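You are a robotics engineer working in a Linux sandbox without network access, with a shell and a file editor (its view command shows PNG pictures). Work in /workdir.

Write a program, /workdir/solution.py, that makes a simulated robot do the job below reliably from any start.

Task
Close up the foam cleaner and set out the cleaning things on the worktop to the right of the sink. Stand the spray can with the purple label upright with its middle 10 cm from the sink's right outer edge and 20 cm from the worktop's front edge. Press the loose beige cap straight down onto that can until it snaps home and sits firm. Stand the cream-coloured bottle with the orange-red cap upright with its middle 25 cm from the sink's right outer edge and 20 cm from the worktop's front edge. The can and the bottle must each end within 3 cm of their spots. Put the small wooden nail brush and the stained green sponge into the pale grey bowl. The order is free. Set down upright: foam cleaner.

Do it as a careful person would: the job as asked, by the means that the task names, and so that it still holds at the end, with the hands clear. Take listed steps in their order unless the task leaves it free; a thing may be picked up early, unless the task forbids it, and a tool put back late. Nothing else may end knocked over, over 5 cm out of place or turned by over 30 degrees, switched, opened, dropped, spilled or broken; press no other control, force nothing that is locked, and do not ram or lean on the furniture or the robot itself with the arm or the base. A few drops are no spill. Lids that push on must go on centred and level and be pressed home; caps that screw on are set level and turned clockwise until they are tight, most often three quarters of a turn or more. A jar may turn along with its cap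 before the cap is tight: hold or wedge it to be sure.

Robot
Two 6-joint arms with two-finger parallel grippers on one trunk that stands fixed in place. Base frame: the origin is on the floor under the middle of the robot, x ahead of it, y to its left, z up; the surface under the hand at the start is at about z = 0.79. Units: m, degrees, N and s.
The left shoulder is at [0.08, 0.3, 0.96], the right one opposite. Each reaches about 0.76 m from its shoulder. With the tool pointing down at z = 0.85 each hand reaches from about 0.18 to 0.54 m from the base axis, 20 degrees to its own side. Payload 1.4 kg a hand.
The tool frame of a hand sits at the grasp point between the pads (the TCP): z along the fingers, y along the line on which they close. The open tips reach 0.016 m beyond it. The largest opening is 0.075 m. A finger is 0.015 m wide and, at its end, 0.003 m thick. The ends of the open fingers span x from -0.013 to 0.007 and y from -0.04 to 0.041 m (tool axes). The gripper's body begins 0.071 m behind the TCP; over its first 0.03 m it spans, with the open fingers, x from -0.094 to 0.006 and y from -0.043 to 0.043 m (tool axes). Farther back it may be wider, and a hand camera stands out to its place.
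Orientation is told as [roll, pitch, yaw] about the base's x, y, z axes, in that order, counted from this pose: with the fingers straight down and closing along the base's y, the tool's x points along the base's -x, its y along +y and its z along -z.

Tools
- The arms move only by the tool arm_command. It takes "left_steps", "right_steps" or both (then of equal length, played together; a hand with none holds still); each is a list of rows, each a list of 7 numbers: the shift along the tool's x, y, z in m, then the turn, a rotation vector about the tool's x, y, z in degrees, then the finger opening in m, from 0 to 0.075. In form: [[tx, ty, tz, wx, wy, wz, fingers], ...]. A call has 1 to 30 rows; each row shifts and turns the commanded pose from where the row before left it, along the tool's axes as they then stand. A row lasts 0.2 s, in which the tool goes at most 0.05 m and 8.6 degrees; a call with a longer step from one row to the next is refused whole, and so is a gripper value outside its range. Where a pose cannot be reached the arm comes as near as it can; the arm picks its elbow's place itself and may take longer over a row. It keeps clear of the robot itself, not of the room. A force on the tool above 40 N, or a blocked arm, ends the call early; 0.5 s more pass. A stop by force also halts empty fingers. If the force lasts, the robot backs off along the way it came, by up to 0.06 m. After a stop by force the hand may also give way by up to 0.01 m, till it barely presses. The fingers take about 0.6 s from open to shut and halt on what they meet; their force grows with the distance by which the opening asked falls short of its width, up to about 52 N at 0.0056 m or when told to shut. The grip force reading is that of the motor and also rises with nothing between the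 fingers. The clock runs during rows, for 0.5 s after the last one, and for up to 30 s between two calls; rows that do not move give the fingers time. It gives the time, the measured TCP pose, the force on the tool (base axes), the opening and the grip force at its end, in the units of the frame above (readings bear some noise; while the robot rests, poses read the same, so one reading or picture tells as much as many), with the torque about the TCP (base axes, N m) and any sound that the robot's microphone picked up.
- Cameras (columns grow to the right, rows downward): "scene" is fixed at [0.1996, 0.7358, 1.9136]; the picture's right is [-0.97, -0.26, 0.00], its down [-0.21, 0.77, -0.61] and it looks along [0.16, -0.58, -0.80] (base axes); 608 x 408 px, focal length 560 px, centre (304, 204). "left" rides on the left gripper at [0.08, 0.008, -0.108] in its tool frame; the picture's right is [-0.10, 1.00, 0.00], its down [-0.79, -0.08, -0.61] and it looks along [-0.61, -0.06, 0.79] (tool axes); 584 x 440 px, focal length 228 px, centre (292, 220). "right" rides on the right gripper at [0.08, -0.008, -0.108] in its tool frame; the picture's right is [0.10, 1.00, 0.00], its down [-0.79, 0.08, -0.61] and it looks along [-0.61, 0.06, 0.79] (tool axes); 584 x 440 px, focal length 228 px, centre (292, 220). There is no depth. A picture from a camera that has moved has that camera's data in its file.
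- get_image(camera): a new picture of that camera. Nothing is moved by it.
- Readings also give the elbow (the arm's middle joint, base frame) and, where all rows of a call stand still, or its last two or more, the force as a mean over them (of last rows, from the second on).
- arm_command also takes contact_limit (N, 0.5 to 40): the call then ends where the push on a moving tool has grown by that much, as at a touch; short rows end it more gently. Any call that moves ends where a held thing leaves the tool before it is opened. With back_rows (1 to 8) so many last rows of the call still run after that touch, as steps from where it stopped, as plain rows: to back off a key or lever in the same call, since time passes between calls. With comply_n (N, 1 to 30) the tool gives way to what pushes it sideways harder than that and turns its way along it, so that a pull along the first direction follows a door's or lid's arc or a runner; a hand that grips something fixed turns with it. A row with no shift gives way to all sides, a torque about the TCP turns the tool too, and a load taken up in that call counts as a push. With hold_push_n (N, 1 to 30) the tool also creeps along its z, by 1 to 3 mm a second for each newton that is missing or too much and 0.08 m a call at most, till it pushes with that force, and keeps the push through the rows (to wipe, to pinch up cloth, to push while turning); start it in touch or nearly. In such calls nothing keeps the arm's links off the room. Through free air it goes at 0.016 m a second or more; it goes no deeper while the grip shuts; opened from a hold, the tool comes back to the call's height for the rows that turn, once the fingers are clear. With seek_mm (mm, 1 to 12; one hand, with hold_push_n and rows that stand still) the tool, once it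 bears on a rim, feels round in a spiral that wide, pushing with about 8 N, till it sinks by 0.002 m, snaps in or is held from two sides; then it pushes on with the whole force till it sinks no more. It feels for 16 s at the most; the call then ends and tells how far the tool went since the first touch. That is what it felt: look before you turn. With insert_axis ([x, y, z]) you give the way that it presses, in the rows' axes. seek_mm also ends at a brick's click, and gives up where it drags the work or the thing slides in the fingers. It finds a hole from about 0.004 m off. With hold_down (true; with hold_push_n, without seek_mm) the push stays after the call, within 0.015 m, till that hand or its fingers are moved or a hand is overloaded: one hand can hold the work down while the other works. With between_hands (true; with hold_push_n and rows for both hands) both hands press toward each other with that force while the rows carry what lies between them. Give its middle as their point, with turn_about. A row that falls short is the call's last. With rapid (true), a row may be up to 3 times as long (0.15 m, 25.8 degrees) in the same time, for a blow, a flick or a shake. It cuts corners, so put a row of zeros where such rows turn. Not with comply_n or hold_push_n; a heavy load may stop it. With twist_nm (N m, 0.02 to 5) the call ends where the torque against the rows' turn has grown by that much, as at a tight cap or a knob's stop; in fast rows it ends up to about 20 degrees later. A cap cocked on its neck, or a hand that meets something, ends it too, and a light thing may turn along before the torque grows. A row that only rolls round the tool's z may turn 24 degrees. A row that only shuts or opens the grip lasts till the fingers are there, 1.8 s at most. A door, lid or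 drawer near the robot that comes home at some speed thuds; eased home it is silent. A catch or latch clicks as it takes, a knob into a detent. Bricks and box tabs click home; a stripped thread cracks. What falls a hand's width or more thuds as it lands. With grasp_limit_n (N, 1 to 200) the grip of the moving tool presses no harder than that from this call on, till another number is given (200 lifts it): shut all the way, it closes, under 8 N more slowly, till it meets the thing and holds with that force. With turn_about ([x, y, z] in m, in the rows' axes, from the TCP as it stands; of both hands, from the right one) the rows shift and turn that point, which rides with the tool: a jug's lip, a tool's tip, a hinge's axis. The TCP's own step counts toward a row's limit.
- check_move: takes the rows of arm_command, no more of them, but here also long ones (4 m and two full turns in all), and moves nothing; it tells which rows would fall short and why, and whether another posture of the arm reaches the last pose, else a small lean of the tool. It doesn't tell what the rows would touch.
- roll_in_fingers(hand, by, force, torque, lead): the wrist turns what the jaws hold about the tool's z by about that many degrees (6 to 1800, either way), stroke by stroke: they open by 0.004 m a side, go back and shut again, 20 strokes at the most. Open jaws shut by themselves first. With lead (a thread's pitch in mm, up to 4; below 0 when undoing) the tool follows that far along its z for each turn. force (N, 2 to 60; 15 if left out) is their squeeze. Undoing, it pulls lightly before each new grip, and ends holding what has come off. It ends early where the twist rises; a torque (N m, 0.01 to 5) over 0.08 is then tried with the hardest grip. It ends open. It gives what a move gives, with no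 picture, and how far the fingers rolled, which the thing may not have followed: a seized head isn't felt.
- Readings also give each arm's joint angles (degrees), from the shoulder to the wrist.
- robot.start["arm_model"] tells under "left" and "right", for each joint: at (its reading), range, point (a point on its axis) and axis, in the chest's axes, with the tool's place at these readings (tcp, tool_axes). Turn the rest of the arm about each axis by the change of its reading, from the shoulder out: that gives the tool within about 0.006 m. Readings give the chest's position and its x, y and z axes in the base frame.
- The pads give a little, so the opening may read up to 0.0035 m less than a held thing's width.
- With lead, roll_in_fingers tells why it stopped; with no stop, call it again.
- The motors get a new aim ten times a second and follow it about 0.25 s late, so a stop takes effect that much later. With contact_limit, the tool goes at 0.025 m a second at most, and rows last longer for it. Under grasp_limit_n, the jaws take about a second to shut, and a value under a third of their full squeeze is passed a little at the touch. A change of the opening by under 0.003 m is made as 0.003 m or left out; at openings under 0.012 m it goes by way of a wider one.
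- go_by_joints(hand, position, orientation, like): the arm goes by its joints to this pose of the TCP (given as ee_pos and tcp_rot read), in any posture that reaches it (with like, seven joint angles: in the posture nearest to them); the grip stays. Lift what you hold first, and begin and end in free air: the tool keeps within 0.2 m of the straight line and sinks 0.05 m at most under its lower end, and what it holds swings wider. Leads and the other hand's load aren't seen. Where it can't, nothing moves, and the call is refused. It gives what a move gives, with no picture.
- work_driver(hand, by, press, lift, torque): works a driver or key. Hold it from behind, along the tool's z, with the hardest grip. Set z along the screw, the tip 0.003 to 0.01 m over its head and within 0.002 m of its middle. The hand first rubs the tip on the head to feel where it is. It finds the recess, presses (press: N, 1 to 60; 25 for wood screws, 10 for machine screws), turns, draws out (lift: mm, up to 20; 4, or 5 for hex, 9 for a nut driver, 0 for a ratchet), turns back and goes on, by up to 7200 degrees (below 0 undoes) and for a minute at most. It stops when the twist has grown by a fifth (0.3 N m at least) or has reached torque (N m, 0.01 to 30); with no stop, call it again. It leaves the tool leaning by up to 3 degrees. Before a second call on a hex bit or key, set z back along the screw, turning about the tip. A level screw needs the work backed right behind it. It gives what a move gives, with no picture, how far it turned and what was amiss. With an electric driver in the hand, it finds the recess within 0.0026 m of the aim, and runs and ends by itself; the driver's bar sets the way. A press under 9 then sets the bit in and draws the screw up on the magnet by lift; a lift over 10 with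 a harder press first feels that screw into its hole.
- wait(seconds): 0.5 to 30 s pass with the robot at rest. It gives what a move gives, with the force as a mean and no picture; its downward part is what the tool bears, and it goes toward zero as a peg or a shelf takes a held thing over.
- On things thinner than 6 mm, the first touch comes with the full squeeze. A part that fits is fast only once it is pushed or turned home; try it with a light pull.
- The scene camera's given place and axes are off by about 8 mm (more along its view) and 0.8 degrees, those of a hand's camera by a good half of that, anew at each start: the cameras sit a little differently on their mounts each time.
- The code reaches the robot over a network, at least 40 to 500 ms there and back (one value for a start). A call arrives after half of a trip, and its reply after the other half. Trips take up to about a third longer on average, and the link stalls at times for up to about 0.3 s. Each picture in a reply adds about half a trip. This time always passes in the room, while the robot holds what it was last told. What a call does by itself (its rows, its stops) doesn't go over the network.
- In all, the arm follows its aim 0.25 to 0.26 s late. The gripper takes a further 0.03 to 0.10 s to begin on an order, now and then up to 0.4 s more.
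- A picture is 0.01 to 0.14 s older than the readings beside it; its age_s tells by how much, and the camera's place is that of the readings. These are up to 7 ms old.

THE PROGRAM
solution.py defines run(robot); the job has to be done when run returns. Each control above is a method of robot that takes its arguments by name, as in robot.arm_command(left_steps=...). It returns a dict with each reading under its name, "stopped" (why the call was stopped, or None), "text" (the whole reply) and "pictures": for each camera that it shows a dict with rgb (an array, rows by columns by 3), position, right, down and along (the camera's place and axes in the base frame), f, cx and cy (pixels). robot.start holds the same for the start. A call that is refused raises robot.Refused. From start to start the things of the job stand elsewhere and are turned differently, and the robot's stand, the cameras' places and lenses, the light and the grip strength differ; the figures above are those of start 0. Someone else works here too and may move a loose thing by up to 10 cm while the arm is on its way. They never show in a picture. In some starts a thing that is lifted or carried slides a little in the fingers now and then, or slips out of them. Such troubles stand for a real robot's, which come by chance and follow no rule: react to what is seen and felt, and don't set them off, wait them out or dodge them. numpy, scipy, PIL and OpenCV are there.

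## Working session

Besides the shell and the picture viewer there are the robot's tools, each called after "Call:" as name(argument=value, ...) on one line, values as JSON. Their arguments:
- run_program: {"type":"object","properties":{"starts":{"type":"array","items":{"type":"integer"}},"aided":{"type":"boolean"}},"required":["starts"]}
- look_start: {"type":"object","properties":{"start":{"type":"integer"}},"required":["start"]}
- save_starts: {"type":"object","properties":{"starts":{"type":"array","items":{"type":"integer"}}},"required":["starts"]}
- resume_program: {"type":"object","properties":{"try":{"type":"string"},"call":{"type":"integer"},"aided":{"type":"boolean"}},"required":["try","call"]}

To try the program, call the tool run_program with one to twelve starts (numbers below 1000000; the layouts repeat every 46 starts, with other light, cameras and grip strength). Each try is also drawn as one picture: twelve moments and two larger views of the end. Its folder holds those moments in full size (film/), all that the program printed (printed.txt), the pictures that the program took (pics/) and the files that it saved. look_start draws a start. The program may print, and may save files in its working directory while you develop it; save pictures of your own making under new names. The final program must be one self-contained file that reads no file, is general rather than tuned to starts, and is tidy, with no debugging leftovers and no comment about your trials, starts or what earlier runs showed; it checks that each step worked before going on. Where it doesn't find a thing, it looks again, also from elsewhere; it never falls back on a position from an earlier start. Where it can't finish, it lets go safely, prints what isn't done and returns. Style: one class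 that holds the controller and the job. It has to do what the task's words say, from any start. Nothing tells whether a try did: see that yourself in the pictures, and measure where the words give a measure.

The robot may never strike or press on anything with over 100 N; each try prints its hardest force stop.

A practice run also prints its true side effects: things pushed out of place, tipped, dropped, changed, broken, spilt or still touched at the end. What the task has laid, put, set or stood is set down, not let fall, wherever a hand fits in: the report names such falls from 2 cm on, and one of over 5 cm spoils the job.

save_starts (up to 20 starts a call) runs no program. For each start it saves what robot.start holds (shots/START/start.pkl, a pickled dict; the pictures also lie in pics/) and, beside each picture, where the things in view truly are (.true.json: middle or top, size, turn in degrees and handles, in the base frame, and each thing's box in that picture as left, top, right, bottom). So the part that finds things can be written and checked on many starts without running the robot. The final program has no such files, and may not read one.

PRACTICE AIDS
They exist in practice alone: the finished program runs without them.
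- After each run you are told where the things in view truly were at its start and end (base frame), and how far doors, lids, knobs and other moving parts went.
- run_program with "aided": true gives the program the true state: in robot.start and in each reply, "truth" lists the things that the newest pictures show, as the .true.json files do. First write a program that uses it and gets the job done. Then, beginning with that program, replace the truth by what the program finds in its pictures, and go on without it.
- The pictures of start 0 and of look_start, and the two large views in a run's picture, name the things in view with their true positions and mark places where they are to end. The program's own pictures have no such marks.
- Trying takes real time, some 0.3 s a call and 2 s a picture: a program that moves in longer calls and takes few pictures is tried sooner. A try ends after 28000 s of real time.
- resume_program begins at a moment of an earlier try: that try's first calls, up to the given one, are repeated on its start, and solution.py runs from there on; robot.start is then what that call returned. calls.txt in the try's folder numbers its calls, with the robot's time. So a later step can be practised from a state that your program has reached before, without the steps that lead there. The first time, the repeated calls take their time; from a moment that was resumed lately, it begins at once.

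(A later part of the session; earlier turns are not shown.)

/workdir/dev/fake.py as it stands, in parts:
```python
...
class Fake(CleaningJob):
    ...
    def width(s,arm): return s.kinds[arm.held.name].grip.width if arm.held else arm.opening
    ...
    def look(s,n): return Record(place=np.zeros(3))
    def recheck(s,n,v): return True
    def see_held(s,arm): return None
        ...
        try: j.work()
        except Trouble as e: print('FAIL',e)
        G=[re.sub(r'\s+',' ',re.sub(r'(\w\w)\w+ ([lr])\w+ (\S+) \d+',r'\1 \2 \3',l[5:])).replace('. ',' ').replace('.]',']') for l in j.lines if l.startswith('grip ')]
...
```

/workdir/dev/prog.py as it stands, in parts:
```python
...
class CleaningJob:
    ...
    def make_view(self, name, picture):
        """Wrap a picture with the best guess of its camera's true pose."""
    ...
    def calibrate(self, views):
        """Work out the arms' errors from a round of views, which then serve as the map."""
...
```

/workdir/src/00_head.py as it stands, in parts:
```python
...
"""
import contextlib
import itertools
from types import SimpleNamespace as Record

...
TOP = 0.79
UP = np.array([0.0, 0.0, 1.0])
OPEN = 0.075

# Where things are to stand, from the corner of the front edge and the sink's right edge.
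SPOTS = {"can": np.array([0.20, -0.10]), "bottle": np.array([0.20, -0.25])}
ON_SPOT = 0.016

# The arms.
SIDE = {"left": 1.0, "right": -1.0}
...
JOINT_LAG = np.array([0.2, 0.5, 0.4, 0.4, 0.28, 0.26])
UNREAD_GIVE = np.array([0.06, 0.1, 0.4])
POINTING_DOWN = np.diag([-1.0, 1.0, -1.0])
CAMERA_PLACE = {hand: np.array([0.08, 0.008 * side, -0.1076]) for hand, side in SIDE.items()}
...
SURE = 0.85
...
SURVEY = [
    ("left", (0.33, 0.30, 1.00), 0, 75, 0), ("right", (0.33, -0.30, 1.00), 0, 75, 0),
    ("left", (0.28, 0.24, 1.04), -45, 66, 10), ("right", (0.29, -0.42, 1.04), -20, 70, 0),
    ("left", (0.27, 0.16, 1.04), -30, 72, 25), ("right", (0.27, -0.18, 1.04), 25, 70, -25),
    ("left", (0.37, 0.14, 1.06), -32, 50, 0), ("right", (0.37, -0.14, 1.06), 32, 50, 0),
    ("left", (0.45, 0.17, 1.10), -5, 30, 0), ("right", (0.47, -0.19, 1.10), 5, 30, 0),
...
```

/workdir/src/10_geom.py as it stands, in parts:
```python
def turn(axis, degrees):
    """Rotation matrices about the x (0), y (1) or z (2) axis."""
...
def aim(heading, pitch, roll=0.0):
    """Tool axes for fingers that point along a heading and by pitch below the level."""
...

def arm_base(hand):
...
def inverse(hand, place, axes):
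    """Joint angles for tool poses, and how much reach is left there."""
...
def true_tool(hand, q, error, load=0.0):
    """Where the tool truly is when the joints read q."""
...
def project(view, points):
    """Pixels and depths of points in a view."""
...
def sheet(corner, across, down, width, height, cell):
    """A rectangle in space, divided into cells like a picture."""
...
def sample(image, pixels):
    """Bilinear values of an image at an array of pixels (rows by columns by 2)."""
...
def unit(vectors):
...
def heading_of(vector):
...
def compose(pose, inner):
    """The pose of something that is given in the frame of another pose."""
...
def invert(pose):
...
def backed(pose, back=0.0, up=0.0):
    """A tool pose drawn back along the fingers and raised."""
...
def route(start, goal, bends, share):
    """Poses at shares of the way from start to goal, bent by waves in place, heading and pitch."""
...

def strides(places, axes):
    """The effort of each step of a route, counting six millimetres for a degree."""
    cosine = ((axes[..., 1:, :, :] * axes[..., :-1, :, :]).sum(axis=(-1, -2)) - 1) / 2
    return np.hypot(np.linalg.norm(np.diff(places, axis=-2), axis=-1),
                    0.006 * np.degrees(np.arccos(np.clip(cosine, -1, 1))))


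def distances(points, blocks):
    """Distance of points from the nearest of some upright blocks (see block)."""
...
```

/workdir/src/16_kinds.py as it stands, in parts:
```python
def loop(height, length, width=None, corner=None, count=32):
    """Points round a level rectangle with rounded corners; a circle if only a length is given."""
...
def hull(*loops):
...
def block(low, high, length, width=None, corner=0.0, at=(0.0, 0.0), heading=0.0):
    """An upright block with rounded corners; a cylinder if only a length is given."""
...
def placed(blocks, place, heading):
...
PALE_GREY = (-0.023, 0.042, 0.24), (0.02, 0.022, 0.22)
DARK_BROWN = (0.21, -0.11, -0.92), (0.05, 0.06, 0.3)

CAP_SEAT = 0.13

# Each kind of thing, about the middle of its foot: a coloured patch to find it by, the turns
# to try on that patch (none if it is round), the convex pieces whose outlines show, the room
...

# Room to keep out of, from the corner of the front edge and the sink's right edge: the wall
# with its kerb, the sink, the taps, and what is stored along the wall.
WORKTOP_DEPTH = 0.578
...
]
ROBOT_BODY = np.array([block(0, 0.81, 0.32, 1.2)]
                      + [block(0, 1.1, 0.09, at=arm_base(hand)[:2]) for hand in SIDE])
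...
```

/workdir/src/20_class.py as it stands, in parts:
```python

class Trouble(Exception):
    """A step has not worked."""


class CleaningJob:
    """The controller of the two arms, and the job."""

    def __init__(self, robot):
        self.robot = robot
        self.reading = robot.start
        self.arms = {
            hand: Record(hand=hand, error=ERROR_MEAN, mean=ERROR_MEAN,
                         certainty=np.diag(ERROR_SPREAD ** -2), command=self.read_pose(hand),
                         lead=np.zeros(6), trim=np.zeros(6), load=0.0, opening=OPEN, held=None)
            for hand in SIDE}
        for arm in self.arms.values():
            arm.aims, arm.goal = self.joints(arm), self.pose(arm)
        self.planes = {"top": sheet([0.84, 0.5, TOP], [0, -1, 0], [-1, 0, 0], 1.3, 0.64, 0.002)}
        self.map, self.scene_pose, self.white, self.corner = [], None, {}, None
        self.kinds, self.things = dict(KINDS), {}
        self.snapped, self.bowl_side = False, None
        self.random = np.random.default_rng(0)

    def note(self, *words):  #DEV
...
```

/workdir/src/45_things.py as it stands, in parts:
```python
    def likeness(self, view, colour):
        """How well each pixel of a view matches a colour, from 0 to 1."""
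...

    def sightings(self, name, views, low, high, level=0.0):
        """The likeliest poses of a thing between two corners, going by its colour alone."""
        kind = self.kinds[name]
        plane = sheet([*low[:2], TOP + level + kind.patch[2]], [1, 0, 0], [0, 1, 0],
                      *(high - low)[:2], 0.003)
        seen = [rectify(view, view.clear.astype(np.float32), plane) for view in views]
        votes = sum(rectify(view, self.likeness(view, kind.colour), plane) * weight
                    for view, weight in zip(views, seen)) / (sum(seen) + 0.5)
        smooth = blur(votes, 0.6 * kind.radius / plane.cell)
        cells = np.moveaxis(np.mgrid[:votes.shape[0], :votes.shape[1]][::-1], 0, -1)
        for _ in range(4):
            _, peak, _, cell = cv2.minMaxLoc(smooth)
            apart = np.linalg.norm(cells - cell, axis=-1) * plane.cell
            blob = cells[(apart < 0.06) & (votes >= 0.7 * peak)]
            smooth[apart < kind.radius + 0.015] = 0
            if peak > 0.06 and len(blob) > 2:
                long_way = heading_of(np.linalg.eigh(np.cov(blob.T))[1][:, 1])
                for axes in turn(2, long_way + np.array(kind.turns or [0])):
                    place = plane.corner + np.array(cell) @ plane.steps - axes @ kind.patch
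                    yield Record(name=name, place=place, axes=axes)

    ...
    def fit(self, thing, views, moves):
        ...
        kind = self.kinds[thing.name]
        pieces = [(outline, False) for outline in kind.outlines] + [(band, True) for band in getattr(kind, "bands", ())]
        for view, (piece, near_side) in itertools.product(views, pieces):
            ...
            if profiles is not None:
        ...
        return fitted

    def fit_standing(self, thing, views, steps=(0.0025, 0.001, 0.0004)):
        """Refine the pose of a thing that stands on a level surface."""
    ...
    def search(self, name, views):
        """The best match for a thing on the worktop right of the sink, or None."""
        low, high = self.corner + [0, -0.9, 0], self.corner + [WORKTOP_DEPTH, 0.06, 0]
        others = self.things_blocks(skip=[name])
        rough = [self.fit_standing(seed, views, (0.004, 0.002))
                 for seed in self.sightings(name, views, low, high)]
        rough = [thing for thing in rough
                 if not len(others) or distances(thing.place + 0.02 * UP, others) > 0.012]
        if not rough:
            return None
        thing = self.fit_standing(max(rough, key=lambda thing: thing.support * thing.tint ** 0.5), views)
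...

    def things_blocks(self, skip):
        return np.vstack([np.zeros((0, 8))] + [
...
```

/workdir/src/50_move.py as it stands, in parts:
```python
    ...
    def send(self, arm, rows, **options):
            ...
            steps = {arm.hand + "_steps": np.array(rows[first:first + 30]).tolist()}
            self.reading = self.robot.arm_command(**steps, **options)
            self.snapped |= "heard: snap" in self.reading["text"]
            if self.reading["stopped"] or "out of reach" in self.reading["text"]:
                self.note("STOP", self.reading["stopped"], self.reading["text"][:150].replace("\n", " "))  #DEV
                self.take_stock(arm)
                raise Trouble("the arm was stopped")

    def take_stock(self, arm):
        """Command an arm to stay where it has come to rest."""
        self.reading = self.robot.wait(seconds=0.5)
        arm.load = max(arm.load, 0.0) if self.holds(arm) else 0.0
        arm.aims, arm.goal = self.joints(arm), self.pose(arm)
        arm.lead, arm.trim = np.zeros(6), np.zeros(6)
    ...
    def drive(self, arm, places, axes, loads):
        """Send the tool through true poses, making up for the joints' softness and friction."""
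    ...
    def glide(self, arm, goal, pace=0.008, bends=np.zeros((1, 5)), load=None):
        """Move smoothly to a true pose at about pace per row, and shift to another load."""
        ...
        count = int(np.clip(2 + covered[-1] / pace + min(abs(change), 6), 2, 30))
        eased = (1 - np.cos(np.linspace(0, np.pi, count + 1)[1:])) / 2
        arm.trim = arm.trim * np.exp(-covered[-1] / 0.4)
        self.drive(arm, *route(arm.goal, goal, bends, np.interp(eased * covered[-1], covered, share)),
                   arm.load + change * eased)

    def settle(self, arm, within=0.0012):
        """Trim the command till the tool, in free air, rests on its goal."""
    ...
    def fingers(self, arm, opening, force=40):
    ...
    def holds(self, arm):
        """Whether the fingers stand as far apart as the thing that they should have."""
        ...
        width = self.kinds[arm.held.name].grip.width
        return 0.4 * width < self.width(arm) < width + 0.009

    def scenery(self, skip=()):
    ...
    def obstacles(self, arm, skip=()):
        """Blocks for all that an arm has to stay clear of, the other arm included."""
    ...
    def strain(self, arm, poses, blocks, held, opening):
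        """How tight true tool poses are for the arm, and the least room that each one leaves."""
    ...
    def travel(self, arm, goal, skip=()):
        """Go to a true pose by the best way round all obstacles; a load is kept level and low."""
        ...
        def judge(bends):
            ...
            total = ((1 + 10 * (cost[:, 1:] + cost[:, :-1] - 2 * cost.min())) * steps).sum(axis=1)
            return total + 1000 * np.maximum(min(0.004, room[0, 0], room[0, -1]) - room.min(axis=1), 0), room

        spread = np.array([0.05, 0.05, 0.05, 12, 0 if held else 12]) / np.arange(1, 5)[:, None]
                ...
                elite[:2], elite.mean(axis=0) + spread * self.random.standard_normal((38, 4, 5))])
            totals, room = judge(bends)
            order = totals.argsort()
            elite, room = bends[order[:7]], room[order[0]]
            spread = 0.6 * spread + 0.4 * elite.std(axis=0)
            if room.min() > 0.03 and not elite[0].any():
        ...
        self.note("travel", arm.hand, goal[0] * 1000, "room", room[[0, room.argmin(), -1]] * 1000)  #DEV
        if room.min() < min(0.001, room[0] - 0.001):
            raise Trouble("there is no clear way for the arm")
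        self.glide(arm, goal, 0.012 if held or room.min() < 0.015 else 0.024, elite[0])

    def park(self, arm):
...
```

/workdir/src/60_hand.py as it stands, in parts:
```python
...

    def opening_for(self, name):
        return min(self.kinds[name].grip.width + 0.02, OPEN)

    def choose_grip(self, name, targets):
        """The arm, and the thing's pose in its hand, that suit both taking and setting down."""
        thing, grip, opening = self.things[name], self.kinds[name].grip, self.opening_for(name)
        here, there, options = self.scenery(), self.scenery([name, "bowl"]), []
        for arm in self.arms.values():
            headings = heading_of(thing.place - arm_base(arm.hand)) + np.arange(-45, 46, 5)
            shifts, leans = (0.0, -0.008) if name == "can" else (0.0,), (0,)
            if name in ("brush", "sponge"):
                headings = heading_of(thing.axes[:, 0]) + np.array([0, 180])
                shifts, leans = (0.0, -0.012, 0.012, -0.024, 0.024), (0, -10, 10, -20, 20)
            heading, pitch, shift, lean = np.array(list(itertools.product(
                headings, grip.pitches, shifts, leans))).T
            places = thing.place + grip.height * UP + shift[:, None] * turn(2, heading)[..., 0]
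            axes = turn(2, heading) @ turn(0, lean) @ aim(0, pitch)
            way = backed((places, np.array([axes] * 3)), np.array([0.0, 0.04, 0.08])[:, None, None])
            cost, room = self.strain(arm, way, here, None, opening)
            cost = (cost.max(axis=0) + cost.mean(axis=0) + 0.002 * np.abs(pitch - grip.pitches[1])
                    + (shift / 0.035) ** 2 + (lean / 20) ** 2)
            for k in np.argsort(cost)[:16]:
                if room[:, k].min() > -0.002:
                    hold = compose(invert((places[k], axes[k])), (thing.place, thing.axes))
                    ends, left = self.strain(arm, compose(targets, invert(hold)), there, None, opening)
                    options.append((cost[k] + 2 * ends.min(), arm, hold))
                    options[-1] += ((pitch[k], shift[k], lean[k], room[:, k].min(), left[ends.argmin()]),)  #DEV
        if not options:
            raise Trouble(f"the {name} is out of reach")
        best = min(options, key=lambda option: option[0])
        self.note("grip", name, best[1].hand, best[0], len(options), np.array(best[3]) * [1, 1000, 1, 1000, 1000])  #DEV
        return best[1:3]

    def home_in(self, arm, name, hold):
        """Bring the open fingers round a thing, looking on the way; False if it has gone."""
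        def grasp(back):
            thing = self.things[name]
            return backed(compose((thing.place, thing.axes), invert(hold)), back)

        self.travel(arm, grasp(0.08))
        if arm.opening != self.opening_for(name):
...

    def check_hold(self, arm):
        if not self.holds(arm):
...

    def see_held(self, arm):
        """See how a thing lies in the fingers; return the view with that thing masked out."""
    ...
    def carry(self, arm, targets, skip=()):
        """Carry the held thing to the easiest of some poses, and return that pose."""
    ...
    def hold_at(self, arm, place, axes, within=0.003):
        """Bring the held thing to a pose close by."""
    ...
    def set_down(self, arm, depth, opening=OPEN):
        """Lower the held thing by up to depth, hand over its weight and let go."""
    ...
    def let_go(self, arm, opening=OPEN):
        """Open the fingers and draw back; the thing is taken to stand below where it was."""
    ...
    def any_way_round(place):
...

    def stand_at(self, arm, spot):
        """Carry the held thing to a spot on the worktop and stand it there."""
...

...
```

View /tmp/m.png

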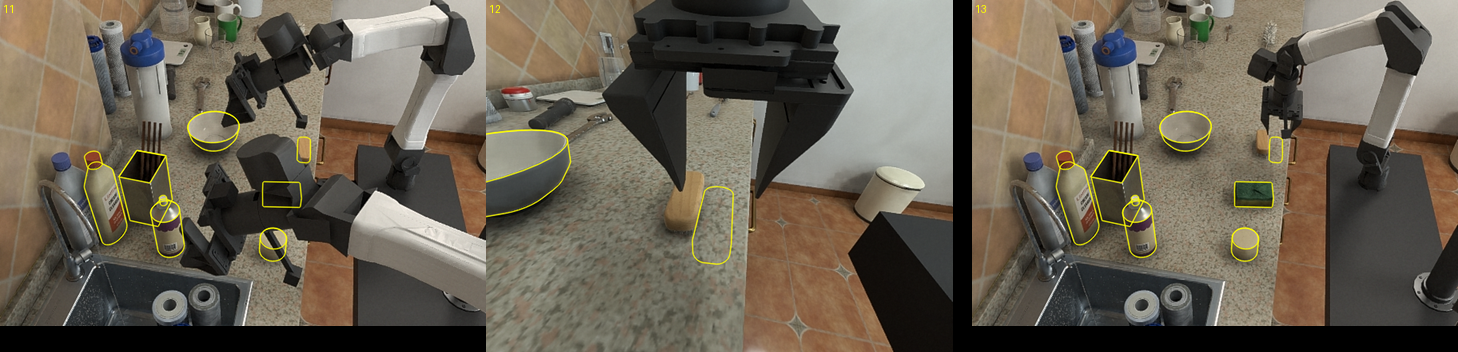

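```bash
cd /workdir; cp -r src dev/src_v1; python3 - <<'EOF'
import re
def sub(f,a,b,n=1):
    s=open('src/'+f).read(); assert s.count(a)>=1,(f,a); open('src/'+f,'w').write(s.replace(a,b) if n==0 else s.replace(a,b,n))
# ---- kinds
s=open('src/16_kinds.py').read()
i,j=s.index('# Each kind of thing'),s.index('# Room to keep out of')
s=s[:i].rstrip('\n')+'''


def gripped(heights, pitches, width, force, weight, shifts=(0.0,), leans=(0,), along=None, at=(0, 0)):
    """The ways to grip a thing; along is the fingers' heading on it, unless any will do."""
    return Record(heights=heights, pitches=pitches, width=width, force=force, weight=weight,
                  shifts=shifts, leans=leans, along=along, at=np.r_[at, 0])


def kind_of(colour, patch, radius, ring, contrast, outlines, blocks, bands=(), turns=(), span=0.9, grip=None):
    """A kind of thing, about the middle of its foot.

    It is found, up to span from the sink, by a patch of its colour and at the given turns on that
    patch (none if it is round), and fitted by the outlines of convex pieces and by bands on its
    near side, which show with the given contrast. The blocks are the room that it takes.
    """
    return Record(colour=colour, patch=patch, radius=radius, ring=ring, contrast=contrast, turns=turns,
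                  span=span, outlines=outlines, bands=bands, blocks=blocks, grip=grip)


LENGTHWISE = dict(shifts=(0.0, -0.012, 0.012, -0.024, 0.024), leans=(0, -10, 10, -20, 20), along=0)
KINDS = {
    "can": kind_of(
        PURPLE, patch=(0, 0, 0.112), radius=0.02, ring=0.06, contrast=0.4,
        outlines=[hull(loop(0.003, 0.062), loop(0.126, 0.062)),
                  hull(loop(0.126, 0.062), loop(0.15, 0.028)),
                  hull(loop(0.152, 0.015), loop(0.168, 0.015))],
        bands=[loop(0.016, 0.062), loop(0.098, 0.062)],
        blocks=[block(0, 0.128, 0.062), block(0.128, 0.142, 0.05), block(0.142, 0.17, 0.028)],
        grip=gripped((0.09, 0.105), (45, 37, 30, 22, 15, 8), 0.062, 45, 3.2, shifts=(0.0, -0.008))),
    "capped can": kind_of(
        PURPLE, patch=(0, 0, 0.112), radius=0.02, ring=0.06, contrast=0.4,
        outlines=[hull(loop(0.003, 0.062), loop(CAP_SEAT + 0.0445, 0.061)), loop(CAP_SEAT + 0.0445, 0.06)],
        bands=[loop(0.016, 0.062), loop(0.098, 0.062), loop(0.126, 0.062)],
        blocks=[block(0, CAP_SEAT + 0.046, 0.062)],
        grip=gripped((0.09, 0.105), (37, 30, 22, 15), 0.062, 45, 3.3)),
    "cap": kind_of(
        BEIGE, patch=(0, 0, 0.042), radius=0.022, ring=0.04, contrast=0.28,
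        outlines=[hull(loop(0, 0.061), loop(0.0445, 0.06)), loop(0.0445, 0.06)],
        blocks=[block(0, 0.046, 0.061)],
        grip=gripped((0.029,), (70, 62, 55, 48), 0.061, 3, 0.1)),
    "bottle": kind_of(
        ORANGE_RED, patch=(0, 0, 0.232), radius=0.01, ring=0.024, contrast=0.38, turns=range(0, 180, 30),
        outlines=[hull(loop(0.221, 0.031), loop(0.244, 0.031)),
                  hull(*(loop(z, 0.081) * [1, 0.62, 1] for z in (0, 0.06, 0.1, 0.14, 0.178)),
                       loop(0.215, 0.029))],
        blocks=[block(0, 0.182, 0.08, 0.046, 0.022), block(0.182, 0.2, 0.066, 0.04, 0.019),
                block(0.2, 0.214, 0.044, 0.034, 0.017), block(0.214, 0.244, 0.031)],
        grip=gripped((0.228,), (30, 22, 15, 9, 3), 0.03, 45, 4.4)),
    "brush": kind_of(
        WOOD, patch=(0, 0, 0.03), radius=0.018, ring=0.03, contrast=0.41, turns=(0,),
        outlines=[hull(loop(0.016, 0.095, 0.036, 0.013), loop(0.031, 0.095, 0.036, 0.013),
                       loop(0.034, 0.089, 0.03, 0.013))],
        blocks=[block(0, 0.034, 0.095, 0.036, 0.012)],
        grip=gripped((0.026,), (80, 70, 60, 50), 0.036, 25, 0.4, **LENGTHWISE)),
    "sponge": kind_of(
        GREEN, patch=(0, 0, 0.031), radius=0.028, ring=0.05, contrast=0.42, turns=(0,),
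        outlines=[hull(loop(0.001, 0.097, 0.061, 0.005), loop(0.031, 0.097, 0.061, 0.005))],
        blocks=[block(0, 0.034, 0.097, 0.061, 0.005)],
        grip=gripped((0.023,), (80, 70, 60, 50), 0.06, 10, 0.2, **LENGTHWISE)),
    "bowl": kind_of(
        PALE_GREY, patch=(0, 0, 0.066), radius=0.06, ring=0.136, contrast=0.32,
        outlines=[loop(0.068, 0.148),
                  hull(loop(0.068, 0.148), loop(0.04, 0.136), loop(0.02, 0.107), loop(0.004, 0.063))],
        blocks=[block(0, 0.068, 0.15)]),
    "holder": kind_of(
        DARK_BROWN, patch=(0.068, 0, 0.2), radius=0.015, ring=0.024, contrast=0.4,
        turns=range(0, 360, 30), span=0.42,
        outlines=[hull(loop(0, 0.096, 0.076, 0.002), loop(0.15, 0.096, 0.076, 0.002)),
                  loop(0.15, 0.096, 0.076, 0.002)],
        blocks=[block(0, 0.105, 0.096, 0.076), block(0, 0.15, 0.048, 0.076, at=(0.024, 0)),
                block(0, 0.15, 0.002, 0.076, at=(-0.047, 0)), block(0, 0.15, 0.096, 0.002, at=(0, 0.037)),
                block(0, 0.15, 0.096, 0.002, at=(0, -0.037)), block(0.15, 0.19, 0.03, 0.056, at=(0.052, 0)),
                block(0.19, 0.228, 0.03, 0.056, at=(0.069, 0))],
        grip=gripped((0.138,), (70, 62, 55, 48, 40), 0.002, 45, 2.5, along=90, at=(-0.047, 0))),
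}

'''+s[j:]
s=s.replace('DARK_BROWN = (0.21, -0.11, -0.92), (0.05, 0.06, 0.3)','DARK_BROWN = (0.2, -0.09, -1.0), (0.07, 0.08, 0.25)')
open('src/16_kinds.py','w').write(s)
sub('00_head.py','import contextlib\nimport itertools\n','import collections\nimport contextlib\nimport itertools\n')
sub('00_head.py','ON_SPOT = 0.016\n','ON_SPOT = 0.018\nTRIES = 6\n')
sub('00_head.py','UNREAD_GIVE =','# An arm that stands still under a greater load counts as blocked.\nSTANDING_LOAD = 3.7\nUNREAD_GIVE =')
sub('10_geom.py','def strides(','''def eased(count):
    """Shares of a way that begin and end gently."""
    return (1 - np.cos(np.linspace(0, np.pi, count + 1)[1:])) / 2


def strides(''')
sub('20_class.py','''class Trouble(Exception):
    """A step has not worked."""


''','')
sub('20_class.py','''        self.snapped, self.bowl_side = False, None
''','''        self.in_bowl, self.holder_home, self.snapped, self.reviewed = {}, None, False, False
''')
sub('20_class.py','"""The controller of the two arms, and the job."""','"""The controller of the two arms, and the job. What has not worked raises RuntimeError."""')
sub('45_things.py','getattr(kind, "bands", ())','kind.bands')
sub('45_things.py','''    def sightings(self, name, views, low, high, level=0.0):
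        """The likeliest poses of a thing between two corners, going by its colour alone."""
        kind = self.kinds[name]
        plane = sheet([*low[:2], TOP + level + kind.patch[2]], [1, 0, 0], [0, 1, 0],
                      *(high - low)[:2], 0.003)
''','''    def sightings(self, name, views):
        """The likeliest poses of a thing on the worktop, going by its colour alone."""
        kind = self.kinds[name]
        plane = sheet(self.corner + [0, -kind.span, kind.patch[2]], [1, 0, 0], [0, 1, 0],
                      WORKTOP_DEPTH, kind.span + 0.06, 0.003)
''')
sub('45_things.py','''        low, high = self.corner + [0, -0.9, 0], self.corner + [WORKTOP_DEPTH, 0.06, 0]
        others = self.things_blocks(skip=[name])
        rough = [self.fit_standing(seed, views, (0.004, 0.002))
                 for seed in self.sightings(name, views, low, high)]
''','''        others = self.things_blocks(skip=[name])
        rough = [self.fit_standing(seed, views, (0.004, 0.002)) for seed in self.sightings(name, views)]
''')
sub('45_things.py','''        if not rough:
''','''        if name == "cap" and "can" in self.things:
            rough.append(self.fit_standing(self.cap_on_can(), views, (0.001,)))
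        if not rough:
''')
sub('45_things.py','''    def things_blocks(''','''    def cap_on_can(self):
        return Record(name="cap", place=self.things["can"].place + (CAP_SEAT + 0.003) * UP, axes=np.eye(3))

    def things_blocks(''')
# ---- moving
sub('50_move.py','''            self.reading = self.robot.arm_command(**steps, **options)
            self.snapped |= "heard: snap" in self.reading["text"]
            if self.reading["stopped"] or "out of reach" in self.reading["text"]:
                self.note("STOP", self.reading["stopped"], self.reading["text"][:150].replace("\\n", " "))  #DEV
                self.take_stock(arm)
                raise Trouble("the arm was stopped")
''','''            try:
                self.reading = self.robot.arm_command(**steps, **options)
            except self.robot.Refused as refusal:
                reason = str(refusal)
            else:
                self.snapped |= "heard: snap" in self.reading["text"]
                short = "out of reach" in self.reading["text"]
                reason = "a pose was out of reach" if short else self.reading["stopped"]
            if reason:
                self.take_stock(arm)
                raise RuntimeError(reason.split(";")[0])
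''')
sub('50_move.py','''        eased = (1 - np.cos(np.linspace(0, np.pi, count + 1)[1:])) / 2
        arm.trim = arm.trim * np.exp(-covered[-1] / 0.4)
        self.drive(arm, *route(arm.goal, goal, bends, np.interp(eased * covered[-1], covered, share)),
                   arm.load + change * eased)
''','''        taken = np.r_[eased(min(count, 8)), np.ones(max(count - 8, 0))]
        arm.trim = arm.trim * np.exp(-covered[-1] / 0.4)
        self.drive(arm, *route(arm.goal, goal, bends, np.interp(eased(count) * covered[-1], covered, share)),
                   arm.load + change * taken)
''')
sub('50_move.py','return 0.4 * width < self.width(arm)','return 0.45 * width - 0.003 < self.width(arm)')
sub('50_move.py','''            return total + 1000 * np.maximum(min(0.004, room[0, 0], room[0, -1]) - room.min(axis=1), 0), room
''','''            needed = np.minimum(0.004, room[:, :1] + 0.15 * np.cumsum(steps, axis=1))
            lacking = np.maximum(needed - room[:, 1:], 0).max(axis=1)
            return total + 1000 * lacking, room, lacking
''')
sub('50_move.py','''            totals, room = judge(bends)
            order = totals.argsort()
            elite, room = bends[order[:7]], room[order[0]]
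''','''            totals, room, lacking = judge(bends)
            order = totals.argsort()
            elite, room, lacking = bends[order[:7]], room[order[0]], lacking[order[0]]
''')
sub('50_move.py','''        if room.min() < min(0.001, room[0] - 0.001):
            raise Trouble("there is no clear way for the arm")
        self.glide(arm, goal, 0.012 if held or room.min() < 0.015 else 0.024, elite[0])
''','''        if lacking > 0.004:
            raise RuntimeError("there is no clear way for the arm")
        self.glide(arm, goal, 0.012 if held or room.min() < 0.015 else 0.024, elite[0],
                   self.kinds[held.name].grip.weight if held else 0.0)
''')
EOF
cat > src/55_find.py <<'EOF'

    # ------------------------------------------------------------------- finding

    def survey(self):
        """Look over the worktop with all cameras, calibrate the arms and find the things."""
        views = [self.make_view(hand, self.robot.start["pictures"][hand]) for hand in SIDE]
        for k, (hand, place, *angles) in enumerate(SURVEY):
            arm = self.arms[hand]
            self.glide(arm, true_tool(hand, inverse(hand, np.array(place), aim(*angles))[0], arm.error), 0.025)
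            views.append(self.look(hand))
            if k == 3:
                views.append(self.look("scene"))
        self.calibrate(views)
        self.note("corner", self.corner * 1000, [view.agreed for view in views])  #DEV
        for arm in self.arms.values():
            arm.goal = true_tool(arm.hand, arm.aims, arm.error)
        if any(sum(view.name == hand for view in self.map) < 3 for hand in SIDE):
            raise RuntimeError("the pictures of the worktop do not fit together")
        names = ("can", "bottle", "holder", "bowl", "brush", "sponge", "cap")
        for name in names:
            self.spot(name, views)
        for name in names:
            if name not in self.things:
                with contextlib.suppress(RuntimeError):
                    self.find(name)

    def spot(self, name, views):
        """Search some views for a thing and note where it is; False if they do not show it."""
        thing = self.search(name, views)
        if thing is not None:
            self.things[name] = thing
        return thing is not None

    def recheck(self, name, view):
        """Fit a thing afresh near where it was last seen; False if it is not there."""
        thing = self.fit_standing(self.things[name], [view])
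        self.note("recheck", name, (thing.place - self.things[name].place) * 1000, thing.contrast, float(thing.tint), thing.sureness)  #DEV
        if thing.sureness > SURE:
            self.things[name] = thing
        return thing.sureness > SURE

    def confirm(self, name, view):
        """Whether a view shows a thing near where it was last seen; if not, it is found anew."""
        there = self.recheck(name, view)
        if not there:
            self.find(name, [view])
        return there

    def glance(self):
        """See in the scene camera whether anything has left its place, and find it again."""
        view = self.look("scene")
        for name in list(self.things):
            thing = self.fit_standing(self.things[name], [view], (0.001,))
            if thing.seen > 0.6 and thing.sureness < SURE and thing.contrast < 0.7 * self.kinds[name].contrast:
                self.note("GONE", name, thing.contrast, float(thing.tint), thing.seen)  #DEV
                with contextlib.suppress(RuntimeError):
                    self.find(name)

    def middle(self, name):
        return self.things[name].place + self.things[name].axes @ self.kinds[name].patch

    def view_of(self, point, seen_from=()):
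        """Take a hand's picture of a point, from another side than the given views."""
        options = []
        for arm in self.arms.values():
            if self.other(arm).held:
                continue
            outward = heading_of(point - arm_base(arm.hand))
            turns, pitch, away = np.array(list(itertools.product(
                range(-45, 61, 15), (25, 40, 55, 70), (0.24, 0.3, 0.38)))).T
            turns *= -SIDE[arm.hand]
            axes = aim(outward + turns, pitch)
            eyes = point - away[:, None] * aim(outward + turns, pitch - 12)[..., 2]
            places = eyes - axes @ CAMERA_PLACE[arm.hand]
            blocks = self.obstacles(arm)
            cost, room = self.strain(arm, (places, axes), blocks, arm.held, OPEN)
            sight = point + unit(eyes - point)[:, None] * np.linspace(0.06, 0.22, 9)[:, None]
            cost += (distances(sight, blocks).min(axis=1) < 0.015) + 2 * away
            cost += 0.5 * np.linalg.norm(places - arm.goal[0], axis=1) + 10 * (room < 0.015)
            for view in seen_from:
                cost += 2 * np.exp(-np.linalg.norm(eyes - view.place, axis=1) / 0.1)
            options += [(cost[k], arm, (places[k], axes[k])) for k in [cost.argmin()]]
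        _, arm, pose = min(options, key=lambda option: option[0])
        self.park(self.other(arm))
        self.travel(arm, pose)
        return self.look(arm.hand)

    def find(self, name, views=()):
        """Look for a thing from more and more sides till two looks in a row have shown it."""
        views = [*views, self.look("scene")]
        points = [self.corner + place for place in HIDING_PLACES]
        if name in self.things:
            points = [self.middle(name)] * 2 + points
        seen = self.spot(name, views)
        for point in points:
            views.append(self.view_of(self.middle(name) if seen else point, views))
            before, seen = seen, self.spot(name, views[-4:])
            if before and seen:
                return
        if not seen:
            self.things.pop(name, None)
            raise RuntimeError(f"the {name} was not found")

    def seen_in_bowl(self, name, view):
        """Whether a view, or else one from another side, shows a thing's colour inside the bowl."""
        inside = hull(*(loop(z, across) for z in (0.04, 0.06, 0.08) for across in (0.03, 0.06, 0.09)))
        for again in (False, True):
            if again:
                view = self.view_of(self.middle("bowl"), [view])
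                self.confirm("bowl", view)
            pixels = project(view, (self.things["bowl"].place + inside)[None])[0]
            seen = sample(view.clear, pixels)
            share = (sample(self.likeness(view, KINDS[name].colour), pixels) * seen).sum() / (seen.sum() + 20)
            self.note("in bowl", name, float(share), int(seen.sum()))  #DEV
            if share > 0.05:
                return True
        return False
EOF
python3 - <<'EOF'
def sub(f,a,b,n=1):
    s=open('/workdir/src/'+f).read(); assert s.count(a)>=1,(f,a); open('/workdir/src/'+f,'w').write(s.replace(a,b) if n==0 else s.replace(a,b,n))
sub('16_kinds.py','ROBOT_BODY =','''# Where to look, from that corner, for a thing that has not been seen.
HIDING_PLACES = [(0.5, -0.2, 0.1), (0.33, -0.12, 0.06), (0.12, -0.2, 0.04), (0.25, -0.5, 0.04), (0.5, -0.12, 0.12)]
ROBOT_BODY =''')
s=open('/workdir/src/60_hand.py').read()
i,j=s.index('    def opening_for'),s.index('    def check_hold')
s=s[:i]+'''    def opening_for(self, name):
        return np.clip(self.kinds[name].grip.width + 0.02, 0.03, OPEN)

    def grips(self, arm, name, blocks):
        """Tool poses for taking a thing, with their costs and the least room on the way in."""
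        thing, grip = self.things[name], self.kinds[name].grip
        if grip.along is None:
            headings = heading_of(thing.place - arm_base(arm.hand)) + np.arange(-45, 46, 5)
        else:
            headings = heading_of(thing.axes[:, 0]) + grip.along + np.array([0, 180])
        heading, height, pitch, shift, lean = np.array(list(itertools.product(
            headings, grip.heights, grip.pitches, grip.shifts, grip.leans))).T
        places = (thing.place + thing.axes @ grip.at + height[:, None] * UP
                  + shift[:, None] * turn(2, heading)[..., 0])
        axes = turn(2, heading) @ turn(0, lean) @ aim(0, pitch)
        way = backed((places, np.array([axes] * 3)), np.array([0.0, 0.04, 0.08])[:, None, None])
        cost, room = self.strain(arm, way, blocks, None, self.opening_for(name))
        cost = (cost.max(axis=0) + cost.mean(axis=0) + 0.002 * np.abs(pitch - grip.pitches[1])
                + 10 * (height - grip.heights[0]) + (shift / 0.035) ** 2 + (lean / 20) ** 2)
        self.tried = np.array([pitch, height * 1000, shift * 1000, lean, room.min(axis=0) * 1000]).T  #DEV
        return places, axes, cost, room.min(axis=0)

    def room_to_grip(self, name, blocks):
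        return max(self.grips(arm, name, blocks)[3].max() for arm in self.arms.values())

    def choose_grip(self, name, targets):
        """The arm, and the thing's pose in its hand, that suit both taking and setting down."""
        thing, there, options = self.things[name], self.scenery([name, "bowl"]), []
        for arm in self.arms.values():
            places, axes, cost, room = self.grips(arm, name, self.scenery())
            for k in np.argsort(cost)[:16]:
                if room[k] > BRUSHING:
                    hold = compose(invert((places[k], axes[k])), (thing.place, thing.axes))
                    ends = self.strain(arm, compose(targets, invert(hold)), there, None, self.opening_for(name))[0]
                    options.append((cost[k] + 2 * ends.min(), arm, hold))
                    options[-1] += (self.tried[k],)  #DEV
        if not options:
            raise RuntimeError(f"the {name} is out of reach")
        best = min(options, key=lambda option: option[0])
        self.note("grip", name, best[1].hand, best[0], len(options), best[3])  #DEV
        return best[1:3]

    def home_in(self, arm, name, hold):
        """Bring the open fingers round a thing, looking on the way; False if it has gone."""
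        def grasp(back):
            thing = self.things[name]
            return backed(compose((thing.place, thing.axes), invert(hold)), back)

        self.travel(arm, grasp(0.08))
        if arm.opening != self.opening_for(name):
            self.fingers(arm, self.opening_for(name))
        for gone, back in ((0.0, 0.035), (0.045, 0.0), (0.08, 0.0)):
            before, view = self.things[name].place, self.look(arm.hand)
            if not self.recheck(name, view) or np.linalg.norm(self.things[name].place - before) > 0.012:
                self.glide(arm, backed(arm.goal, gone, 0.01))
                self.find(name, [view])
                return False
            self.glide(arm, grasp(back), 0.006)
            self.settle(arm, 0.003 if back else 0.002)
        return True

    def pick(self, name, targets):
        """Grip a thing and lift it just off the worktop; return the arm that holds it."""
        for _ in range(3):
            arm, hold = self.choose_grip(name, targets)
            self.park(self.other(arm))
            if self.home_in(arm, name, hold):
                break
        else:
            raise RuntimeError(f"the {name} does not keep its place")
        grip = self.kinds[name].grip
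        del self.things[name]
        arm.held = Record(name=name, place=hold[0], axes=hold[1])
        self.fingers(arm, 0.0, grip.force)
        self.note("gripped", name, self.width(arm) * 1000, self.reading[arm.hand + "_gripper_force"])  #DEV
        self.check_hold(arm)
        self.glide(arm, backed(arm.goal, up=0.014), 0.005, load=min(grip.weight, STANDING_LOAD))
        self.note("  lifted", (self.pose(arm)[0] - arm.goal[0]) * 1000, self.reading[arm.hand + "_wrist_force"])  #DEV
        self.see_held(arm)
        return arm

'''+s[j:]
i=s.index('    def stand_at')
s=s[:i]+'''    def stand_at(self, arm, targets):
        """Carry the held thing to one of some poses on the worktop and stand it there."""
        name = arm.held.name
        place, axes = self.carry(arm, (targets[0] + 0.014 * UP, targets[1]))
        self.see_held(arm)
        self.hold_at(arm, place - 0.011 * UP, axes)
        self.set_down(arm, 0.005, self.opening_for(name))
        self.confirm(name, self.look(arm.hand))

    def move(self, name, targets):
        self.stand_at(self.pick(name, (targets[0] + 0.014 * UP, targets[1])), targets)

    def spot_blocks(self):
        return placed([block(0, 0.25, 0.07, at=spot) for spot in SPOTS.values()], self.corner, 0)

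    def free_spot(self, name, near):
        """Poses on the nearest free part of the worktop that has room for a thing."""
        spots = self.corner + np.array(list(itertools.product(
            np.arange(0.07, 0.4, 0.01), np.arange(-0.55, -0.05, 0.01), [0])))
        room = distances(spots + 0.02 * UP, np.vstack([self.scenery([name]), self.spot_blocks()]))
        return self.any_way_round(
            spots[(np.linalg.norm(spots - near, axis=1) + 10 * np.maximum(0.085 - room, 0)).argmin()])

    def free_hand(self, arm, in_place):
        """Put down what a hand still holds, on a free spot or in place, and open it."""
        held = arm.held
        if held is None:
            if arm.opening < OPEN:
                self.glide(arm, arm.goal, load=0.0)
                self.glide(arm, backed(arm.goal, 0.04, 0.015))
                self.fingers(arm, OPEN)
        elif not self.holds(arm):
            self.let_go(arm)
            self.find(held.name)
        elif in_place or held.name == "holder":
            self.set_down(arm, compose(arm.goal, (held.place, held.axes))[0][2] - TOP, self.opening_for(held.name))
            self.find(held.name)
        else:
            self.glide(arm, backed(arm.goal, up=0.008))
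            self.stand_at(arm, self.free_spot(held.name, arm.goal[0]))

    def recover(self):
        """After trouble, make sure that both hands are empty and open."""
        for arm, in_place in itertools.product(self.arms.values(), (False, False, True, True)):
            with contextlib.suppress(RuntimeError):
                self.free_hand(arm, in_place)
'''
s=s.replace('raise Trouble(','raise RuntimeError(')
open('/workdir/src/60_hand.py','w').write(s)
sub('00_head.py','OPEN = 0.075\n','OPEN = 0.075\nBRUSHING = -0.002\n')
EOF
cat > src/70_job.py <<'EOF'

    # ----------------------------------------------------------------------- job

    def know(self, *names):
        """Bring up to date where everything stands, and find these things if need be."""
        self.glance()
        for name in names:
            if name not in self.things:
                self.find(name)

    def into_bowl(self, name):
        """Lay a thing into the bowl, to one side so that the next finds room beside it."""
        first = next(iter(self.in_bowl.values()), None)

        def targets(height):
            places, axes = self.any_way_round(self.things["bowl"].place + height * UP)
            if first is None:
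                return places + 0.014 * axes[..., 1], axes
            return places[:2] - 0.012 * first[:, 1], first @ turn(2, np.array([0, 180]))

        self.know("bowl")
        if name not in self.things:
            if self.seen_in_bowl(name, self.view_of(self.middle("bowl"))):
                self.in_bowl[name] = np.eye(3)
                return
            self.find(name)
        arm = self.pick(name, targets(0.04))
        for _ in range(3):
            before = self.things["bowl"].place
            place, axes = self.carry(arm, targets(0.095), skip=["bowl"])
            if self.confirm("bowl", self.see_held(arm)):
                break
        else:
            raise RuntimeError("the bowl does not keep its place")
        place = place + self.things["bowl"].place - before
        self.hold_at(arm, place - (0.06 if first is None else 0.025) * UP, axes)
        self.set_down(arm, 0.04, min(KINDS[name].grip.width + 0.012, OPEN))
        del self.things[name]
        if not self.seen_in_bowl(name, self.look(arm.hand)):
            raise RuntimeError(f"the {name} is not seen in the bowl")
        self.in_bowl[name] = axes

    def on_spot(self, name):
        return (name in self.things
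                and np.linalg.norm((self.things[name].place - self.corner)[:2] - SPOTS[name]) < ON_SPOT)

    def make_way(self, name):
        """Stand the chopstick holder aside, so that a hand gets at what is behind it."""
        holder, others = self.things["holder"], self.scenery(["holder", name])
        foot = loop(0.02, 0.096, 0.076, 0.02) @ holder.axes.T
        taken = np.vstack([self.scenery(["holder"]), self.spot_blocks()])

        def cost(place):
            own = placed(KINDS["holder"].blocks, place, heading_of(holder.axes[:, 0]))
            lacking = [0.018 - self.room_to_grip(name, np.vstack([others, own])),
                       0.025 - distances(place + foot, taken).min(), place[1] - self.corner[1] + 0.07]
            return np.linalg.norm(place - holder.place) + 10 * np.maximum(lacking, 0).sum()

        places = holder.place + list(itertools.product((-0.03, -0.06, -0.09), np.arange(-0.12, 0.1, 0.04), [0]))
        self.holder_home = self.holder_home or holder
        self.move("holder", (min(places, key=cost)[None], holder.axes[None]))
        self.find(name)

    def holder_is_back(self):
        if self.holder_home is None:
            return True
        holder = self.things.get("holder")
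        return holder is not None and (np.linalg.norm(holder.place - self.holder_home.place) < 0.025
                                       and holder.axes[:, 0] @ self.holder_home.axes[:, 0] > 0.96)

    def put_holder_back(self):
        self.know("holder")
        self.move("holder", (self.holder_home.place[None] - [0.01, 0, 0], self.holder_home.axes[None]))

    def stand(self, name):
        """Stand a thing on its spot, once nothing is in the way."""
        self.know(name)
        spot = self.corner + [*SPOTS[name], 0]
        for other in {"can", "cap", "bottle", "brush", "sponge"} & set(self.things) - {name}:
            blocks = self.things_blocks(skip=set(self.things) - {other})
            if distances(spot + 0.02 * UP, blocks) < 0.05:
                self.move(other, self.free_spot(other, self.things[other].place))
        if "holder" in self.things and (
                self.room_to_grip(name, self.scenery()) <= BRUSHING < self.room_to_grip(name, self.scenery(["holder"]))):
            self.make_way(name)
        self.move(name, self.any_way_round(spot))
        self.note("stood", name, (self.things[name].place - spot) * 1000)  #DEV
        if not self.on_spot(name):
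            raise RuntimeError(f"the {name} has missed its spot")

    def set_cap(self):
        """Set the cap on the can, centred and level."""
        def above(height):
            return self.things["can"].place + (CAP_SEAT + height) * UP

        arm = self.pick("cap", self.any_way_round(above(0.02)))
        for _ in range(3):
            axes = self.carry(arm, self.any_way_round(above(0.06)))[1]
            if self.confirm("can", self.see_held(arm)):
                break
        else:
            raise RuntimeError("the can does not keep its place")
        self.hold_at(arm, above(0.045), axes)
        self.hold_at(arm, above(0.02), axes, 0.002)
        if not self.recheck("can", self.see_held(arm)):
            self.glide(arm, backed(arm.goal, up=0.04))
            raise RuntimeError("the can is not under the cap")
        self.hold_at(arm, above(0.008), axes, 0.0015)
        self.set_down(arm, 0.01)
        self.things["cap"] = self.cap_on_can()
        self.confirm("cap", self.look(arm.hand))

    def press_cap(self):
        """Press on the middle of the cap with shut fingers, harder and harder till it snaps."""
        top, options = self.things["can"].place + (CAP_SEAT + 0.048) * UP, []
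        for arm in self.arms.values():
            axes = aim(heading_of(top - arm_base(arm.hand)), np.arange(76, 50, -4))
            places = top - axes @ [0.002, 0, 0.016]
            cost = self.strain(arm, (places + 0.015 * UP, axes), self.scenery(), None, 0.0)[0]
            cost += 0.03 * np.arange(len(cost)) + 0.5 * np.linalg.norm(top - arm.goal[0])
            options += [(cost[k], arm, (places[k], axes[k])) for k in [cost.argmin()]]
        _, arm, touch = min(options, key=lambda option: option[0])
        self.park(self.other(arm))
        self.fingers(arm, 0.0, 10)
        self.travel(arm, backed(touch, up=0.015))
        self.settle(arm, 0.002)
        self.glide(arm, touch, 0.004)
        for force in range(3, 40, 4):
            firm = self.snapped and force > 12
            self.glide(arm, touch, load=-force)
            self.note("press", force, (self.pose(arm)[0] - touch[0]) * 1000, self.reading[arm.hand + "_wrist_force"], self.snapped)  #DEV
            if firm:
                break
        self.glide(arm, touch, load=0.0)
        self.glide(arm, backed(touch, 0.02, 0.015))
        self.fingers(arm, OPEN)
        return self.look(arm.hand)

    def close_can(self):
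        """Put the cap on the can and press it home."""
        self.know("can", "cap")
        if self.things["cap"].place[2] < TOP + CAP_SEAT / 2:
            self.snapped = False
            self.set_cap()
        if self.things["cap"].place[2] < TOP + CAP_SEAT / 2:
            raise RuntimeError("the cap has come off the can")
        view = self.press_cap()
        if not self.snapped:
            raise RuntimeError("the cap has not snapped home")
        del self.things["cap"]
        self.kinds["can"] = KINDS["capped can"]
        self.confirm("can", view)

    def review(self):
        """Look once more at all that is done, and take the hands away."""
        for name in ("can", "bottle", "bowl"):
            if name in self.things:
                view = self.view_of(self.middle(name))
                self.confirm(name, view)
                if name == "bowl" and self.in_bowl and not self.seen_in_bowl([*self.in_bowl][-1], view):
                    self.in_bowl.popitem()
        for arm in self.arms.values():
            self.park(arm)
        self.reviewed = True

    def open_steps(self):
        """What is still to do, in order."""
        steps = [
            ("put the brush into the bowl", "brush" in self.in_bowl, lambda: self.into_bowl("brush")),
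            ("put the sponge into the bowl", "sponge" in self.in_bowl, lambda: self.into_bowl("sponge")),
            ("stand the can on its spot", self.on_spot("can"), lambda: self.stand("can")),
            ("put the chopstick holder back", self.holder_is_back(), self.put_holder_back),
            ("press the cap onto the can", self.kinds["can"] is KINDS["capped can"], self.close_can),
            ("stand the bottle on its spot", self.on_spot("bottle"), lambda: self.stand("bottle")),
            ("check the result", self.reviewed, self.review),
        ]
        return {what: step for what, done, step in steps if not done}

    def work(self):
        """Do each step till it has worked or its tries are used up; say what is left undone."""
        tries = collections.Counter()
        try:
            self.survey()
            while steps := [step for step in self.open_steps().items() if tries[step[0]] < TRIES]:
                what, step = steps[0]
                tries[what] += 1
                self.reviewed = False
                try:
                    step()
                except RuntimeError as trouble:
                    print(f"A try to {what} has failed: {trouble}.")
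                    self.note("TROUBLE", trouble)  #DEV
                    self.recover()
        except Exception as error:
            print(f"The job is given up: {error}.")
            import traceback; print(traceback.format_exc()[-700:])  #DEV
            self.recover()
        for what in self.open_steps():
            print(f"Not done: {what}.")
EOF
sed -i 's/except Trouble as e/except RuntimeError as e/; s/def recheck(s,n,v)/def recheck(s,n,v)/' dev/fake.py; grep -n Trouble src/*.py; bash dev/build.sh; cd dev; python3 fake.py 3 | cut -c1-150
```

```text
grip brush right 0.71 16 [60. 26.  0.  0.  6.]
travel left [ 210.  520. 1030.] room [124.   45.6  51.1]
travel right [ 339.1 -404.1  885.3] room [126.2  51.3  51.3]
gripped brush 36.00 0.00
travel right [ 603. -428.  911.] room [66.8 23.5 23.5]
release brush [ 603. -428.  785.] 0.00
grip sponge right 1.03 16 [60. 23.  0.  0.  3.]
travel right [ 310.5 -256.3  882.3] room [13.4 13.4 45. ]
gripped sponge 60.00 0.00
travel right [ 603. -454.  908.] room [42.  17.6 17.6]
release sponge [ 603. -454.  820.] 0.00
grip holder right 7.73 1 [ 40.  138.    0.    0.    7.6]
travel right [616.1 -97.8 979.4] room [45.4 31.1 31.1]
gripped holder 2.00 0.00
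travel right [647.3 -22.1 942. ] room [ 3.  -7.4 -7.4]
A try to stand the can on its spot has failed: there is no clear way for the arm.
TROUBLE there is no clear way for the arm
release holder [ 674. -149.  789.] 0.00
grip holder right 7.73 1 [ 40.  138.    0.    0.    7.6]
travel right [616.1 -97.8 979.4] room [34.9 31.1 31.1]
gripped holder 2.00 0.00
travel right [647.3 -22.1 942. ] room [ 3.  -7.4 -7.4]
A try to stand the can on its spot has failed: there is no clear way for the arm.
TROUBLE there is no clear way for the arm
release holder [ 674. -149.  789.] 0.00
grip holder right 7.73 1 [ 40.  138.    0.    0.    7.6]
travel right [616.1 -97.8 979.4] room [34.9 31.1 31.1]
gripped holder 2.00 0.00
travel right [647.3 -22.1 942. ] room [ 3.  -7.4 -7.4]
A try to stand the can on its spot has failed: there is no clear way for the arm.
TROUBLE there is no clear way for the arm
release holder [ 674. -149.  789.] 0.00
grip holder right 7.73 1 [ 40.  138.    0.    0.    7.6]
travel right [616.1 -97.8 979.4] room [34.9 31.1 31.1]
gripped holder 2.00 0.00
travel right [647.3 -22.1 942. ] room [ 3.  -7.4 -7.4]
A try to stand the can on its spot has failed: there is no clear way for the arm.
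TROUBLE there is no clear way for the arm
release holder [ 674. -149.  789.] 0.00
grip holder right 7.73 1 [ 40.  138.    0.    0.    7.6]
travel right [616.1 -97.8 979.4] room [34.9 31.1 31.1]
gripped holder 2.00 0.00
travel right [647.3 -22.1 942. ] room [ 3.  -7.4 -7.4]
A try to stand the can on its spot has failed: there is no clear way for the arm.
TROUBLE there is no clear way for the arm
release holder [ 674. -149.  789.] 0.00
grip holder right 7.73 1 [ 40.  138.    0.    0.    7.6]
travel right [616.1 -97.8 979.4] room [34.9 31.1 31.1]
gripped holder 2.00 0.00
travel right [647.3 -22.1 942. ] room [ 3.  -7.4 -7.4]
A try to stand the can on its spot has failed: there is no clear way for the arm.
TROUBLE there is no clear way for the arm
release holder [ 674. -149.  789.] 0.00
grip cap right 131.05 32 [62.  29.   0.   0.   3.1]
travel right [ 320.1 -102.7  889.6] room [34.9 34.9 42.9]
gripped cap 61.00 0.00
travel right [ 774. -174. 1009.] room [  39. -175. -175.]
A try to press the cap onto the can has failed: there is no clear way for the arm.
TROUBLE there is no clear way for the arm
travel right [350. -80. 833.] room [63. 39. 39.]
release cap [350. -80. 788.] 0.00
grip cap right 131.05 32 [62.  29.   0.   0.   3.1]
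travel right [ 320.1 -102.7  889.6] room [45.7 42.9 42.9]
gripped cap 61.00 0.00
travel right [ 774. -174. 1009.] room [  39. -175. -175.]
A try to press the cap onto the can has failed: there is no clear way for the arm.
TROUBLE there is no clear way for the arm
travel right [350. -80. 833.] room [63. 39. 39.]
release cap [350. -80. 788.] 0.00
grip cap right 131.05 32 [62.  29.   0.   0.   3.1]
travel right [ 320.1 -102.7  889.6] room [45.7 42.9 42.9]
gripped cap 61.00 0.00
travel right [ 774. -174. 1009.] room [  39. -175. -175.]
A try to press the cap onto the can has failed: there is no clear way for the arm.
TROUBLE there is no clear way for the arm
travel right [350. -80. 833.] room [63. 39. 39.]
release cap [350. -80. 788.] 0.00
grip cap right 131.05 32 [62.  29.   0.   0.   3.1]
travel right [ 320.1 -102.7  889.6] room [45.7 42.9 42.9]
gripped cap 61.00 0.00
travel right [ 774. -174. 1009.] room [  39. -175. -175.]
A try to press the cap onto the can has failed: there is no clear way for the arm.
TROUBLE there is no clear way for the arm
travel right [350. -80. 833.] room [63. 39. 39.]
release cap [350. -80. 788.] 0.00
grip cap right 131.05 32 [62.  29.   0.   0.   3.1]
travel right [ 320.1 -102.7  889.6] room [45.7 42.9 42.9]
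gripped cap 61.00 0.00
travel right [ 774. -174. 1009.] room [  39. -175. -175.]
A try to press the cap onto the can has failed: there is no clear way for the arm.
TROUBLE there is no clear way for the arm
travel right [350. -80. 833.] room [63. 39. 39.]
release cap [350. -80. 788.] 0.00
grip cap right 131.05 32 [62.  29.   0.   0.   3.1]
travel right [ 320.1 -102.7  889.6] room [45.7 42.9 42.9]
gripped cap 61.00 0.00
travel right [ 774. -174. 1009.] room [  39. -175. -175.]
A try to press the cap onto the can has failed: there is no clear way for the arm.
TROUBLE there is no clear way for the arm
travel right [350. -80. 833.] room [63. 39. 39.]
release cap [350. -80. 788.] 0.00
grip bottle right 0.75 16 [  3.  228.    0.    0.    5.6]
travel right [ 657.3  -67.2 1022.2] room [45.7 45.7 55.4]
gripped bottle 30.00 0.00
travel right [ 470. -240. 1032.] room [ 9.6  9.6 39. ]
release bottle [ 470. -240.  788.] 0.00
stood bottle [-0. -0.  0.]
travel right [ 585.8 -321.5 1014.5] room [28.9 28.9 55.9]
travel right [ 395.2 -263.6 1126.8] room [55.9 46.9 72.1]
travel right [ 529.5 -414.5  960.8] room [72.1 51.6 71.5]
travel right [ 210. -520. 1030.] room [71.5 51.1 51.1]
Not done: stand the can on its spot.
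Not done: press the cap onto the can.
3 br r 0.71 [60 26 0 0 6]|sp r 1.03 [60 23 0 0 3]|ho r 7.73 [ 40 138 0 0 7.6]|ho r 7.73 [ 40 138 0 0 7.6]|ho r 7.73 [ 40 138 0 0 7.6]|ho r 7.73 [ 40 1
```

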